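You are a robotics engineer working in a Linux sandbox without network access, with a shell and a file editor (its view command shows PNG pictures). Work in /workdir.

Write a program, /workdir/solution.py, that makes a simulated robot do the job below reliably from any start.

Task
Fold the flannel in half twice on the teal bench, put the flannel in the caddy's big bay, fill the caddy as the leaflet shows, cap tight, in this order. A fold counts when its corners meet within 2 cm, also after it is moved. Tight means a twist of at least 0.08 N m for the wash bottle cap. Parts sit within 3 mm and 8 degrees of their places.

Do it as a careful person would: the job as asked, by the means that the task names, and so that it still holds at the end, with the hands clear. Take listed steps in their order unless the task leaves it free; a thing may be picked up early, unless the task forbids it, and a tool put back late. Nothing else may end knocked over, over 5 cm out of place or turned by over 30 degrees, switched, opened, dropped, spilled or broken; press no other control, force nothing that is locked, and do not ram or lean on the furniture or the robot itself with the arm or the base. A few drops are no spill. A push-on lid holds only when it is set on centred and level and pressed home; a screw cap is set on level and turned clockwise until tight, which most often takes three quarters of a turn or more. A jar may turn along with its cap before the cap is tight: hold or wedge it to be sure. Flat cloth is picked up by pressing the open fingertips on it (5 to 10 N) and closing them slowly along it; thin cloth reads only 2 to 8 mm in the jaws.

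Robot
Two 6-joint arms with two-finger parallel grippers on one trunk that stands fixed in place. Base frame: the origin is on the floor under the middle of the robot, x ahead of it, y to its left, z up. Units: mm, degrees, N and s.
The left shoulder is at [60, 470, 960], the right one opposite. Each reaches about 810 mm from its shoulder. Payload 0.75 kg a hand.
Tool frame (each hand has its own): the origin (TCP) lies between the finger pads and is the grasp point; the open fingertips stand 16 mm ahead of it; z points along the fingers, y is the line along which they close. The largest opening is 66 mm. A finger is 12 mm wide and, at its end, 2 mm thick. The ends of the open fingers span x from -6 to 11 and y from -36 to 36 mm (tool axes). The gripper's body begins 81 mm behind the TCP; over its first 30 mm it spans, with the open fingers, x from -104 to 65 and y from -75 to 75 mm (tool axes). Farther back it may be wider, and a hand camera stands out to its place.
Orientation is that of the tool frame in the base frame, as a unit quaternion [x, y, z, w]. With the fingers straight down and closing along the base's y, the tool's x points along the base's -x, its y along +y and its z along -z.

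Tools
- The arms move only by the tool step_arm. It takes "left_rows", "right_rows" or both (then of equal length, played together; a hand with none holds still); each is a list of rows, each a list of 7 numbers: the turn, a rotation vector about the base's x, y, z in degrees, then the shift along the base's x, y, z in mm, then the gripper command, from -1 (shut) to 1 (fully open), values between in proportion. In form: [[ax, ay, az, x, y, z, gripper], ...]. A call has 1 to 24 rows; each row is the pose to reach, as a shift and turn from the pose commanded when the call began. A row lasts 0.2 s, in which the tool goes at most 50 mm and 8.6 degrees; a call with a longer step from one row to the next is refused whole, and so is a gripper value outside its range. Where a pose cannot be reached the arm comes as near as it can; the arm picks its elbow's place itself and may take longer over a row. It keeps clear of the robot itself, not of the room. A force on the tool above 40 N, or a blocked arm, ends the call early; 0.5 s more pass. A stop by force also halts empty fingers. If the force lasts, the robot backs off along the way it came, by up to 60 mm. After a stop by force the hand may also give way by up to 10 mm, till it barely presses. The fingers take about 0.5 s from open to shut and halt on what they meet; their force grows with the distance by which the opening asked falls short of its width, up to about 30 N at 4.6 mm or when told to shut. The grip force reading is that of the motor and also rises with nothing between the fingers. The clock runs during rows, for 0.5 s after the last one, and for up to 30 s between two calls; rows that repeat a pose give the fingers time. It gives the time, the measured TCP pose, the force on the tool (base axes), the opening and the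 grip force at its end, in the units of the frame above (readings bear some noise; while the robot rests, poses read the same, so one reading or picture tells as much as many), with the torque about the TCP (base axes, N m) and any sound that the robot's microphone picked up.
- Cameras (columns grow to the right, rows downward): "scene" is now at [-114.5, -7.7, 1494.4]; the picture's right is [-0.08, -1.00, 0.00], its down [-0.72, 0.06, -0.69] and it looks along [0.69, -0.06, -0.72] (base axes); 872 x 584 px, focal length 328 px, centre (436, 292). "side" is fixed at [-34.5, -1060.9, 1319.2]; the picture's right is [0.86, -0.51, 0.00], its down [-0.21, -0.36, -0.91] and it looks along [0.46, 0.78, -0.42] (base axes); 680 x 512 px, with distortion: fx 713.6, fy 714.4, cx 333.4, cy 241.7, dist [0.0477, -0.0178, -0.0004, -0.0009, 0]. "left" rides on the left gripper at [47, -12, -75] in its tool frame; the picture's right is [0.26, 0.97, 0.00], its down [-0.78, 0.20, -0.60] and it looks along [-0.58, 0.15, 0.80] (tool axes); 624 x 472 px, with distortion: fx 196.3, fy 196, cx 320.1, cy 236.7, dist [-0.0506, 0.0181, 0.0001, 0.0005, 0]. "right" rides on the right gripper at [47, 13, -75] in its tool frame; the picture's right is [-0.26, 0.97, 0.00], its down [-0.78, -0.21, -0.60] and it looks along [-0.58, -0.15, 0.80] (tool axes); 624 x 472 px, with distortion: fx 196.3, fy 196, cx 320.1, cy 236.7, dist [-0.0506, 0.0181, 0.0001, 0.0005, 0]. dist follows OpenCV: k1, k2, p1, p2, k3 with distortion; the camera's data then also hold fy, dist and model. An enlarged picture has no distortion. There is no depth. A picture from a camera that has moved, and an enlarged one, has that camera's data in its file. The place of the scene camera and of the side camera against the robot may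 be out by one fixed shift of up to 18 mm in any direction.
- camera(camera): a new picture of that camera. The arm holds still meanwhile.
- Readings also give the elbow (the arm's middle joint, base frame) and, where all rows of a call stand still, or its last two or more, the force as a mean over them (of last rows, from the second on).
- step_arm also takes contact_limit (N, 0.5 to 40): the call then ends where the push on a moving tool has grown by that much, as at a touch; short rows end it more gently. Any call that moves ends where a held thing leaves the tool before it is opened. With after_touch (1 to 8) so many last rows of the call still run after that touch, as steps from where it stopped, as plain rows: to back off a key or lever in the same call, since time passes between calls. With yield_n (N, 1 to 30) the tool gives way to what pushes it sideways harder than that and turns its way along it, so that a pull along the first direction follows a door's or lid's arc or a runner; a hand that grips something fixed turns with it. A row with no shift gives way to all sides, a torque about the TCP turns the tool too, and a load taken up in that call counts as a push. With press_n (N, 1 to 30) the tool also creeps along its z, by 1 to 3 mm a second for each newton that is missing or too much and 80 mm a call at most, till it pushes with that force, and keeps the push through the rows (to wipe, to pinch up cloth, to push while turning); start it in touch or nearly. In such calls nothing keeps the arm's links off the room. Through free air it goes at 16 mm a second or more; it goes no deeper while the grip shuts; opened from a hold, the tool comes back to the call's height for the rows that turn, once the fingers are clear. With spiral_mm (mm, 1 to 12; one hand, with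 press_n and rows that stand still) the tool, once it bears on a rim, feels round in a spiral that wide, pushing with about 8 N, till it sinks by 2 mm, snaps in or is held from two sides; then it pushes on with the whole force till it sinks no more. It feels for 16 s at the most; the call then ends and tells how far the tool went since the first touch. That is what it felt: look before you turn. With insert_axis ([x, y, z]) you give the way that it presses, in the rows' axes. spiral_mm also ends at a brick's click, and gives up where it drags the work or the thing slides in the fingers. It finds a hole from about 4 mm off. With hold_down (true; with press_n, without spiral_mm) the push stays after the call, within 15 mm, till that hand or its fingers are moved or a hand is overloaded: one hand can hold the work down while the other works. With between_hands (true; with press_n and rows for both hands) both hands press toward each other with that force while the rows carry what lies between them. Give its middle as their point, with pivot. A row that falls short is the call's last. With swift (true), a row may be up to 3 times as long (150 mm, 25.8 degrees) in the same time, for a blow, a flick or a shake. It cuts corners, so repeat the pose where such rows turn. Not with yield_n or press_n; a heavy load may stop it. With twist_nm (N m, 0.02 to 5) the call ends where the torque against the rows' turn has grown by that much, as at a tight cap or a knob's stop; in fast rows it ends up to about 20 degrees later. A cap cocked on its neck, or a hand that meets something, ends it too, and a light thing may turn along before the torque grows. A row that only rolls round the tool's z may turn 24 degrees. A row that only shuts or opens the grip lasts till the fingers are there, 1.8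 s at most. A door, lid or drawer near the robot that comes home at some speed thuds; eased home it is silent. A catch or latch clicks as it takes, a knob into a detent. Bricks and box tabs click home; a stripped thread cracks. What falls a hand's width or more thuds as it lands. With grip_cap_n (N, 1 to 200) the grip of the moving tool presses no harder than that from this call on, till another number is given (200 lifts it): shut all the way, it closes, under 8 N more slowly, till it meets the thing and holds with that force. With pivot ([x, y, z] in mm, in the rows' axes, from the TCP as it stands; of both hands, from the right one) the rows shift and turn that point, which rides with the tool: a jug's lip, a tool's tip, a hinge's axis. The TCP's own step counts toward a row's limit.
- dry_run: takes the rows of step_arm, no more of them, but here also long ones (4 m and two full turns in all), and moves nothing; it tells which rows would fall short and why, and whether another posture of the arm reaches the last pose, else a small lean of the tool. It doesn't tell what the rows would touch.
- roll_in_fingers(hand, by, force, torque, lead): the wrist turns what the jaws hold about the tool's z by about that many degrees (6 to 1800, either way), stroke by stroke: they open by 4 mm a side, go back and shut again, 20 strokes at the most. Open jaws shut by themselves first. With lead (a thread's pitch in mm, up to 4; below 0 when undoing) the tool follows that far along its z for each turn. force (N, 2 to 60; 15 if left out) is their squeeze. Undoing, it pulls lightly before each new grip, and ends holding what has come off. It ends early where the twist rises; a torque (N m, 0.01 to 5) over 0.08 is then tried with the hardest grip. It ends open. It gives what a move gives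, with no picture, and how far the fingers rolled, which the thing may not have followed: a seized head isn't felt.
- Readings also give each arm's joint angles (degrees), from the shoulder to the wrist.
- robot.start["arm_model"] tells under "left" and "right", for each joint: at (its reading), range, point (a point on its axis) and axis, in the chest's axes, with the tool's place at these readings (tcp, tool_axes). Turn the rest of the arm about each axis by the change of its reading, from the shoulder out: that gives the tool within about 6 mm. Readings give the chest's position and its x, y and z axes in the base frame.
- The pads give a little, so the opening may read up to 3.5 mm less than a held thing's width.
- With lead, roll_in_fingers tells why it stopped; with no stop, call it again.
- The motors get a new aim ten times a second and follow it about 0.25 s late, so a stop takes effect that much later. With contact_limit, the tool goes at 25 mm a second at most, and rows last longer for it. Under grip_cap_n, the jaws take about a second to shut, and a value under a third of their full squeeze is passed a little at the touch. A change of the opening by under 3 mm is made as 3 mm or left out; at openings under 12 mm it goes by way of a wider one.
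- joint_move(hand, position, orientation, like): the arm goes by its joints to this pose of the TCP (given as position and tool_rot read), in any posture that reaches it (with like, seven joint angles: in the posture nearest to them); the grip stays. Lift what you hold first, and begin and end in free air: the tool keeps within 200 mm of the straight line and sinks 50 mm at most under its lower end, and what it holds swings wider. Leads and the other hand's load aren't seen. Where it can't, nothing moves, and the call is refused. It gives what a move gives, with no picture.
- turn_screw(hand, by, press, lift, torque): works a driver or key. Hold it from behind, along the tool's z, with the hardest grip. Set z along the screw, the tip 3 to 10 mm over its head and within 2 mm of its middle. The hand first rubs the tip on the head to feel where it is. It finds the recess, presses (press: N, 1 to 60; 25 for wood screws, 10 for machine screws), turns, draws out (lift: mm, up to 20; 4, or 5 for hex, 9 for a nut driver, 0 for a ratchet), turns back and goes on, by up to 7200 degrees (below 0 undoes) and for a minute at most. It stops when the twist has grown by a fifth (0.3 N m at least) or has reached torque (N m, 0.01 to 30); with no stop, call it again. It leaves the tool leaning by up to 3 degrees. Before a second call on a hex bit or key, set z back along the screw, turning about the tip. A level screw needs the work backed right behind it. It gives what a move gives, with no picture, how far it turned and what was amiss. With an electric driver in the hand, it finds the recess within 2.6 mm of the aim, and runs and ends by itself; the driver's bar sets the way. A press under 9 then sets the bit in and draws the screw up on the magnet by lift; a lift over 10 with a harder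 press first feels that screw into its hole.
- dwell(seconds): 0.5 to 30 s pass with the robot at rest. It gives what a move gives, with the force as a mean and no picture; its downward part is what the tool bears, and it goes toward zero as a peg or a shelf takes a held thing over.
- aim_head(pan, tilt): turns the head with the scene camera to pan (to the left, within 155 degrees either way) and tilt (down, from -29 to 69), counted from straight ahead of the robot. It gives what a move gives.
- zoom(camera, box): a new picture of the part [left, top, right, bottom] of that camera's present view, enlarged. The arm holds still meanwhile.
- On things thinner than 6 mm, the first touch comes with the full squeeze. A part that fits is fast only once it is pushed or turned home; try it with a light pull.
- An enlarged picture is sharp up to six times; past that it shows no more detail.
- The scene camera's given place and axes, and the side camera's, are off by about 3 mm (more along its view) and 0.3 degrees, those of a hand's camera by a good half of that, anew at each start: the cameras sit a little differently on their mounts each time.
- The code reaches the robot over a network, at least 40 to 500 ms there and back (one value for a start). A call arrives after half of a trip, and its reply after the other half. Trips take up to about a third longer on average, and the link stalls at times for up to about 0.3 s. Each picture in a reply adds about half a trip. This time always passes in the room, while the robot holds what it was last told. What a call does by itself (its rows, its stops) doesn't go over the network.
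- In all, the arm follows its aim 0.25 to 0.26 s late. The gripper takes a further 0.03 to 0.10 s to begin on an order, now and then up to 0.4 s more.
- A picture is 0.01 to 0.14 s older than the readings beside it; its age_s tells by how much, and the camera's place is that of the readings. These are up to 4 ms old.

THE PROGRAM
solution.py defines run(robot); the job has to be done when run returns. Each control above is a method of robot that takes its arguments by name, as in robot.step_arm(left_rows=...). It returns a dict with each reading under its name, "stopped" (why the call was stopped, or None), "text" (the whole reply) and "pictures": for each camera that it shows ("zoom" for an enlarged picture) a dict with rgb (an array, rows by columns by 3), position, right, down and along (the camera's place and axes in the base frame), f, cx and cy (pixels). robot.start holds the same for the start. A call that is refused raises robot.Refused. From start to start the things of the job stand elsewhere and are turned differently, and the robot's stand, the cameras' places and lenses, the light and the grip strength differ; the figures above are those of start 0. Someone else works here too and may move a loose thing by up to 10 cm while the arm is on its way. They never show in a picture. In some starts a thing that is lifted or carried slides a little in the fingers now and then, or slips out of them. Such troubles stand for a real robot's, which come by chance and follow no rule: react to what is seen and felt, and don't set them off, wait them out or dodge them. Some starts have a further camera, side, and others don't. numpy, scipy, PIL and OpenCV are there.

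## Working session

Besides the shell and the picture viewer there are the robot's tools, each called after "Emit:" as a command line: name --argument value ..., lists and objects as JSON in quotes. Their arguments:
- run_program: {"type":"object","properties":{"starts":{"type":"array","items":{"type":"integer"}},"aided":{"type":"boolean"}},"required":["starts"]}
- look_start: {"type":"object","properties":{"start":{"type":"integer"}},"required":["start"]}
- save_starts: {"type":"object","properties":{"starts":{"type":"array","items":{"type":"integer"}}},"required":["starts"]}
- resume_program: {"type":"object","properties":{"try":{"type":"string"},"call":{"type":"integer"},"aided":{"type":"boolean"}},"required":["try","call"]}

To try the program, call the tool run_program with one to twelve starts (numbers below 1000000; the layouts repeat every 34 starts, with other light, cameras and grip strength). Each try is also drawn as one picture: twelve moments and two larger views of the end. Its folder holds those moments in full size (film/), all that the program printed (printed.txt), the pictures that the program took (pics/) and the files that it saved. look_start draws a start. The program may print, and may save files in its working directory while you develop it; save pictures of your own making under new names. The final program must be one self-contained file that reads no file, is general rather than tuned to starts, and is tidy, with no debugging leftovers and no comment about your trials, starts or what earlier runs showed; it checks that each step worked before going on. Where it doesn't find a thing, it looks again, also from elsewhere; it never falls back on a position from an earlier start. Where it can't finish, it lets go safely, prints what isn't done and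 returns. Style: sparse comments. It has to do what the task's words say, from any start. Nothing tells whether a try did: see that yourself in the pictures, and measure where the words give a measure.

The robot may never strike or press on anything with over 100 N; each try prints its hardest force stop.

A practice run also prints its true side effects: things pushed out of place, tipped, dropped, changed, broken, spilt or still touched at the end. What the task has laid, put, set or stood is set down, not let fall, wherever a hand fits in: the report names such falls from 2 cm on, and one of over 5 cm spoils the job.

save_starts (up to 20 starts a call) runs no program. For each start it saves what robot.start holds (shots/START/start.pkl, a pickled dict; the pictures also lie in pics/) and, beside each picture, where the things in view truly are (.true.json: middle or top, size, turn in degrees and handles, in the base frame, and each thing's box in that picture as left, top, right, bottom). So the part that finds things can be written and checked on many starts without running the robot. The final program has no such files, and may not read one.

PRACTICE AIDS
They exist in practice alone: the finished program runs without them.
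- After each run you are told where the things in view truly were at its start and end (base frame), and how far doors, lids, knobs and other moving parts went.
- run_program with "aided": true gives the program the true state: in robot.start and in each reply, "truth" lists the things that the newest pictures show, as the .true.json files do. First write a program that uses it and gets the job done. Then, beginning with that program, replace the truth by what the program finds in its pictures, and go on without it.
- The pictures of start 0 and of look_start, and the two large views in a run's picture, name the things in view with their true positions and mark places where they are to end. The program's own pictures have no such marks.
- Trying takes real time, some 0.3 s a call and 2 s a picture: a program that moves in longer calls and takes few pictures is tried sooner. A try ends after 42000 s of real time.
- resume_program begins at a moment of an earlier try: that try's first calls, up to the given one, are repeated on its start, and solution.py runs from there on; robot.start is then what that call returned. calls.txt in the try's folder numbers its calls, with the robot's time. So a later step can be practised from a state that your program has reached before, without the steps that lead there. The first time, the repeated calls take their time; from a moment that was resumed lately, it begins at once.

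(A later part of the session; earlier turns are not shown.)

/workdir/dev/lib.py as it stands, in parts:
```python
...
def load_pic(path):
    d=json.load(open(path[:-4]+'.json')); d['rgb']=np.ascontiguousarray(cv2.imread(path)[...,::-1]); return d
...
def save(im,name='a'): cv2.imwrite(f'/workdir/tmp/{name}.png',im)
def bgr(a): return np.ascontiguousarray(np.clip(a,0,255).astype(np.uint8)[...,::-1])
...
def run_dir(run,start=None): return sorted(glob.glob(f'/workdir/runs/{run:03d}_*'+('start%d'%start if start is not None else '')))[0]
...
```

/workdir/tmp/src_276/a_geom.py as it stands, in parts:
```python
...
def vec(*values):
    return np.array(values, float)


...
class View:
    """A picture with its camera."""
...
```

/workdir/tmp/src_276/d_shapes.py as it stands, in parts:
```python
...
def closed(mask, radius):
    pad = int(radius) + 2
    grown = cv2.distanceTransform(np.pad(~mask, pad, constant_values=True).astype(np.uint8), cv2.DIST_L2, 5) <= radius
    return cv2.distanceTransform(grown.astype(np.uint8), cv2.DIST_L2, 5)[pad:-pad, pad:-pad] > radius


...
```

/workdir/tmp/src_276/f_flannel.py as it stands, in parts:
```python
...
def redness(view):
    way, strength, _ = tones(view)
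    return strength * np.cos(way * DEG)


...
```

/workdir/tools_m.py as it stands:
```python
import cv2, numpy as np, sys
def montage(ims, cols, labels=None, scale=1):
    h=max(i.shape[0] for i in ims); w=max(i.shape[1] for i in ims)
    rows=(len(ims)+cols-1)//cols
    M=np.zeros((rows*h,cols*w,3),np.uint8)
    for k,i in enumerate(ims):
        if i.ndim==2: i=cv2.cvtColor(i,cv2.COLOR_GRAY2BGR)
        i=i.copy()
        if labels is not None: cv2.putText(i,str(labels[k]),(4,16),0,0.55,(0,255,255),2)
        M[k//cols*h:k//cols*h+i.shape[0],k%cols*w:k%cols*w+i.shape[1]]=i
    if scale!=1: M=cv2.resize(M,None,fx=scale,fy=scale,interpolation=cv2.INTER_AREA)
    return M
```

```bash
cd /workdir/dev; cat cn.py; awk '$2>640 && $2<760' ../runs/276_start1100/calls.txt | awk '{printf "%s:%s:%s ", $1, $2, substr($4,1,2)}'; echo; cat > hz.py <<'E'
# hz.py RUN_start cols w t0 t1 : all zooms between two times
from lib import *
r,s=map(int,sys.argv[1].split('_')); cols,w,t0,t1=map(int,sys.argv[2:6]); d=run_dir(r,s)
calls=[l.split() for l in open(d+'/calls.txt') if 'zoom' in l]
fs=sorted(glob.glob(d+'/pics/*_zoom.png'),key=lambda f:int(os.path.basename(f).split('_')[0]))
print(len(calls),len(fs))
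P=[(c,f) for c,f in zip(calls,fs) if t0<=float(c[1])<=t1]
save(montage([cv2.resize(cv2.imread(f),(w,int(w*.75)),interpolation=cv2.INTER_AREA) for c,f in P],cols,['%s %ss %s'%(c[0],c[1],os.path.basename(f)[:4]) for c,f in P],1.0))
E
python3 hz.py 276_1100 5 390 645 800
```

```text
# cn.py RUN_start : call numbers of the scene zooms
import sys,glob,json
d=glob.glob('/workdir/runs/'+sys.argv[1].replace('_','_start'))[0]
z=[l.split()[0] for l in open(d+'/calls.txt') if 'zoom' in l]
print(*['%s=%s'%(f[-13:-10],c) for f,c in zip(sorted(glob.glob(d+'/pics/*_zoom.json')),z) if json.load(open(f))['position'][2]>1400])
314:641.0:st 315:641.2:zo 316:642.6:st 317:643.4:st 318:644.7:st 319:645.7:st 320:647.0:st 321:648.4:st 322:648.5:zo 323:652.7:st 324:652.9:zo 325:654.9:st 326:655.0:zo 327:656.4:st 328:657.8:st 329:658.9:st 330:659.9:st 331:662.6:st 332:663.9:st 333:665.3:st 334:666.2:jo 335:668.5:st 336:668.6:zo 337:673.2:st 338:673.4:zo 339:675.4:st 340:675.5:zo 341:676.9:st 342:678.3:st 343:679.4:st 344:680.4:st 345:686.1:st 346:687.1:st 347:687.3:zo 348:688.7:st 349:689.5:st 350:690.4:st 351:691.2:st 352:692.5:st 353:693.3:st 354:694.6:st 355:696.0:st 356:696.1:zo 357:698.8:st 358:698.9:zo 359:700.7:st 360:701.1:zo 361:702.6:st 362:703.4:st 363:704.7:st 364:705.7:st 365:706.8:st 366:708.1:st 367:708.2:zo 368:709.6:st 369:710.9:st 370:711.9:st 371:712.0:zo 372:713.4:st 373:714.3:st 374:715.2:st 375:716.0:st 376:716.9:st 377:717.7:st 378:718.6:st 379:719.8:st 380:720.9:st 381:721.0:zo 382:722.2:st 383:723.0:st 384:723.9:st 385:724.8:st 386:725.6:st 387:726.5:st 388:727.4:st 389:728.6:st 390:729.6:st 391:729.8:zo 392:731.0:st 393:731.8:st 394:732.7:st 395:733.5:st 396:734.8:st 397:735.8:st 398:735.9:zo 399:737.3:st 400:738.1:st 401:739.0:st 402:739.8:st 403:740.7:st 404:741.5:st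 405:742.4:st 406:743.6:st 407:744.7:st 408:750.4:st 409:751.5:st 410:751.6:zo 411:752.7:st 412:753.8:st 413:755.2:st 414:756.7:st 415:759.0:st 416:759.1:zo 
223 223
```

View /workdir/tmp/a.png

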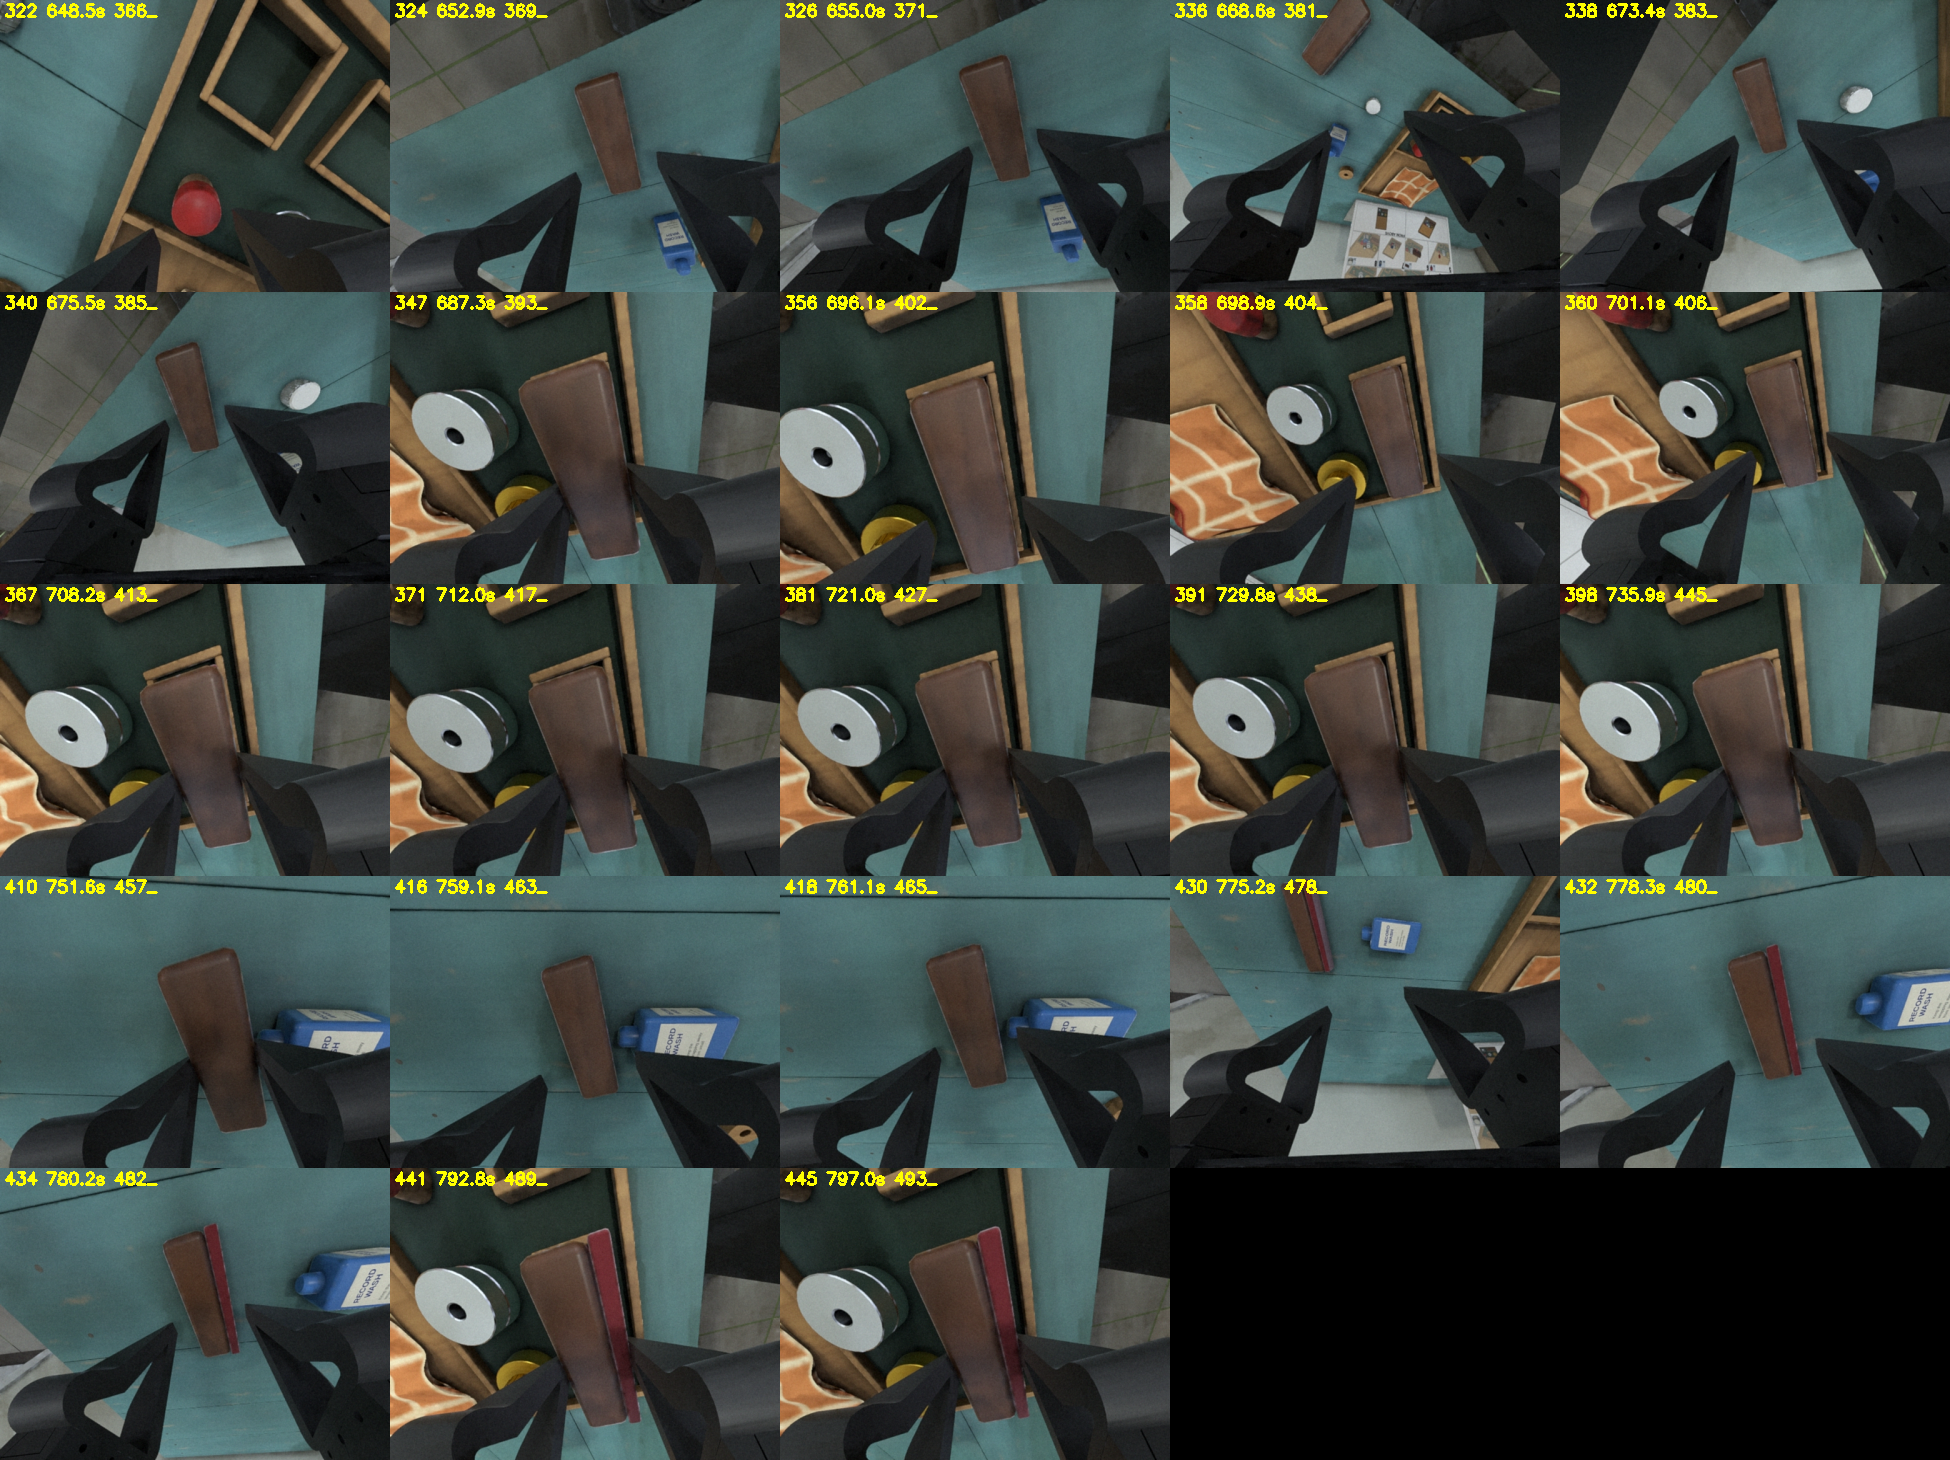

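```bash
cd /workdir/dev; python3 cn.py 276_1090; python3 cn.py 276_1096; python3 cn.py 276_1091; cat > zc.py <<'E'
# zc.py cols w RUN_start:lo-hi ... : scene zooms cropped to the flannel
from lib import *
cols,w=map(int,sys.argv[1:3]); ims=[];names=[]
for a in sys.argv[3:]:
    rs,rg=a.split(':'); r,s=map(int,rs.split('_')); lo,hi=map(int,rg.split('-')); d=run_dir(r,s); last=-9
    for f in sorted(glob.glob(d+'/pics/???_zoom.png')):
        n=int(os.path.basename(f)[:3]); j=json.load(open(f[:-4]+'.json'))
        if lo<=n<=hi and j['position'][2]>1400 and n>last+1:
            last=n; v=View(load_pic(f)); m=ndimage.binary_opening(redness(v)>.65,iterations=3); L,c=ndimage.label(closed(m,15))
            if not c: continue
            yy,xx=np.nonzero(L==np.bincount(L.ravel())[1:].argmax()+1); u=vec((xx.min()+xx.max())/2,(yy.min()+yy.max())/2); K=w/(1.25*max(np.ptp(xx),np.ptp(yy)))
            ims.append(cv2.warpAffine(bgr(v.rgb),np.array([[K,0,w/2-u[0]*K],[0,K,w/2-u[1]*K]]),(w,w),flags=cv2.INTER_CUBIC)); names.append('%d/%d'%(s,n))
save(montage(ims,cols,names,1.0))
E
python3 zc.py 6 320 276_1090:80-330 276_1096:80-420
```

```text
008=7 040=32 057=45 082=65 098=77 129=104 157=128 189=157 190=158 212=178 230=194 249=211 268=229 287=246 307=265 308=266 329=285 347=302 362=316 372=325 373=326
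009=7 041=32 057=43 085=64 102=77 128=99 129=100 152=119 175=139 176=140 195=157 214=174 230=189 248=206 265=221 275=230 285=239 294=248 304=257 305=258
008=7 040=32 061=47 089=68 108=83 137=107 165=131 191=154 192=155 213=174 236=195 237=196 259=216 277=233 291=246 306=260 319=272 331=283 332=284
```

View /workdir/tmp/a.png

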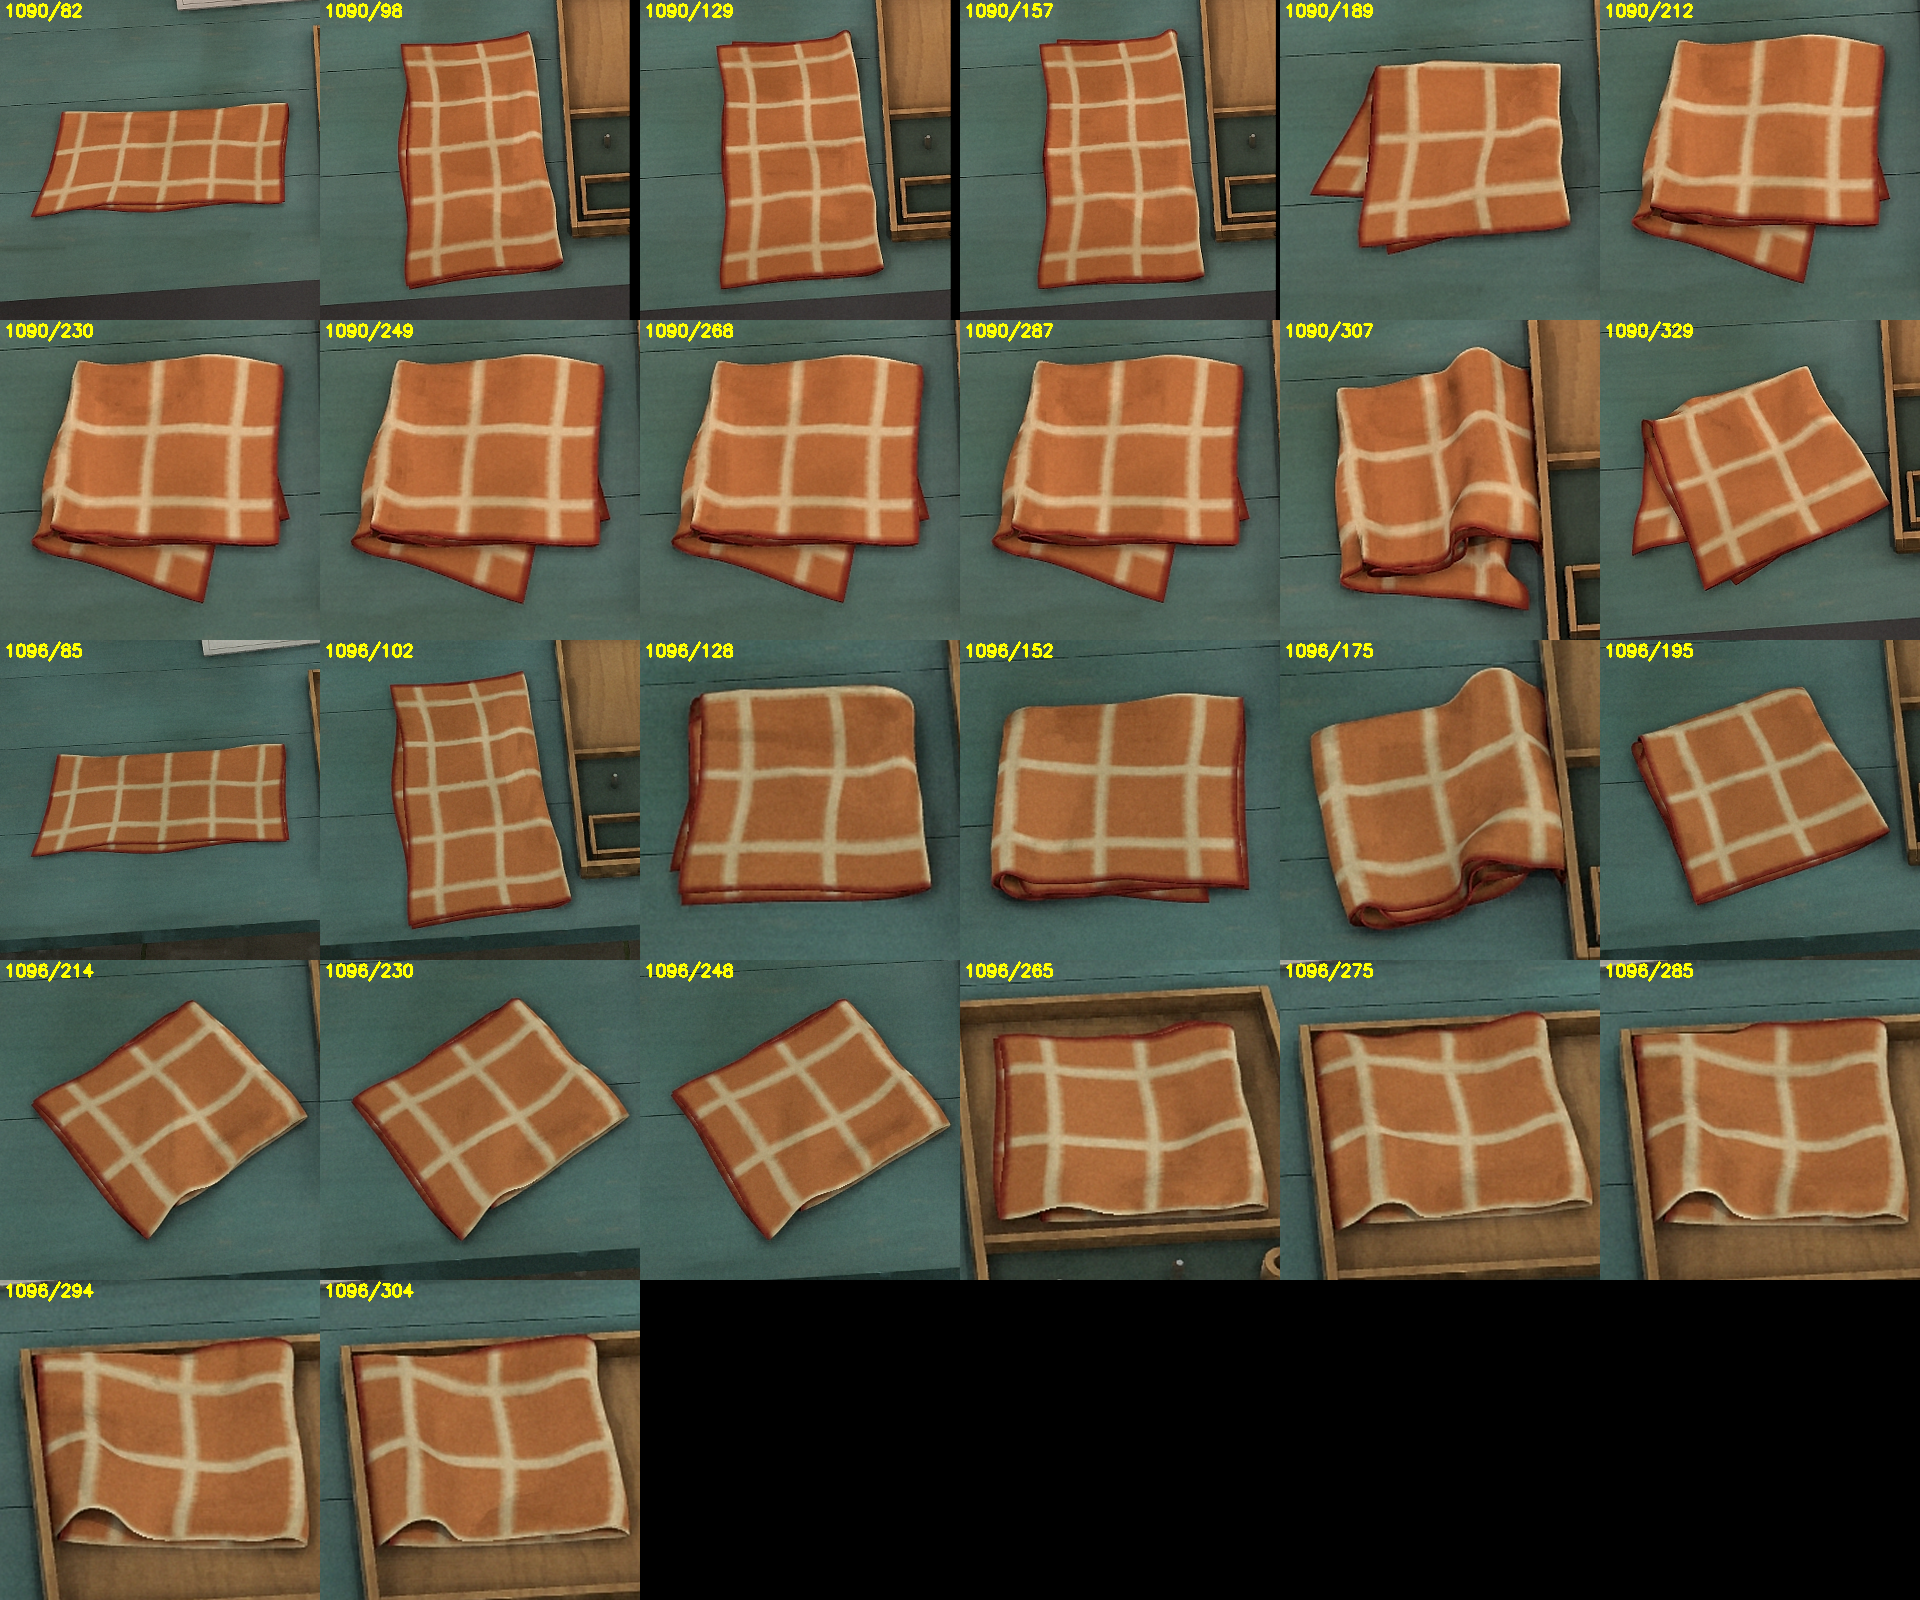

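```bash
cd /workdir; awk '$1>=128 && $1<=152' runs/276_start1090/calls.txt | awk '{printf "%s:%s:%s ", $1, $2, substr($4,1,2)}'; echo; ls runs/276_start1090/pics | grep png | awk -F_ '$1>=157 && $1<=189' | tr '\n' ' '; cd dev; cat > /tmp/v.py <<'E'
from lib import *
ims=[];names=[]
for rs,lo,hi in (((276,1090),163,183),):
    d=run_dir(*rs)
    for f in sorted(glob.glob(d+'/pics/???_left.png')):
        n=int(os.path.basename(f)[:3])
        if lo<=n<=hi: ims.append(cv2.resize(cv2.imread(f),(480,363))); names.append(str(n))
save(montage(ims,4,names,1.0))
E
python3 - < /tmp/v.py
```

```text
128:247.4:zo 129:252.4:st 130:257.6:st 131:258.5:st 132:258.6:zo 133:258.7:zo 134:259.7:st 135:260.6:st 136:261.4:st 137:262.2:st 138:264.0:st 139:265.3:st 140:266.1:st 141:266.8:st 142:267.6:st 143:269.2:st 144:270.1:st 145:272.1:st 146:275.5:st 147:277.9:st 148:281.9:st 149:283.4:st 150:285.8:st 151:287.6:st 152:288.4:jo 
157_zoom.png 161_zoom.png 162_zoom.png 189_zoom.png Traceback (most recent call last):
  File "<stdin>", line 8, in <module>
  File "/workdir/tools_m.py", line 3, in montage
    h=max(i.shape[0] for i in ims); w=max(i.shape[1] for i in ims)
ValueError: max() iterable argument is empty
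```

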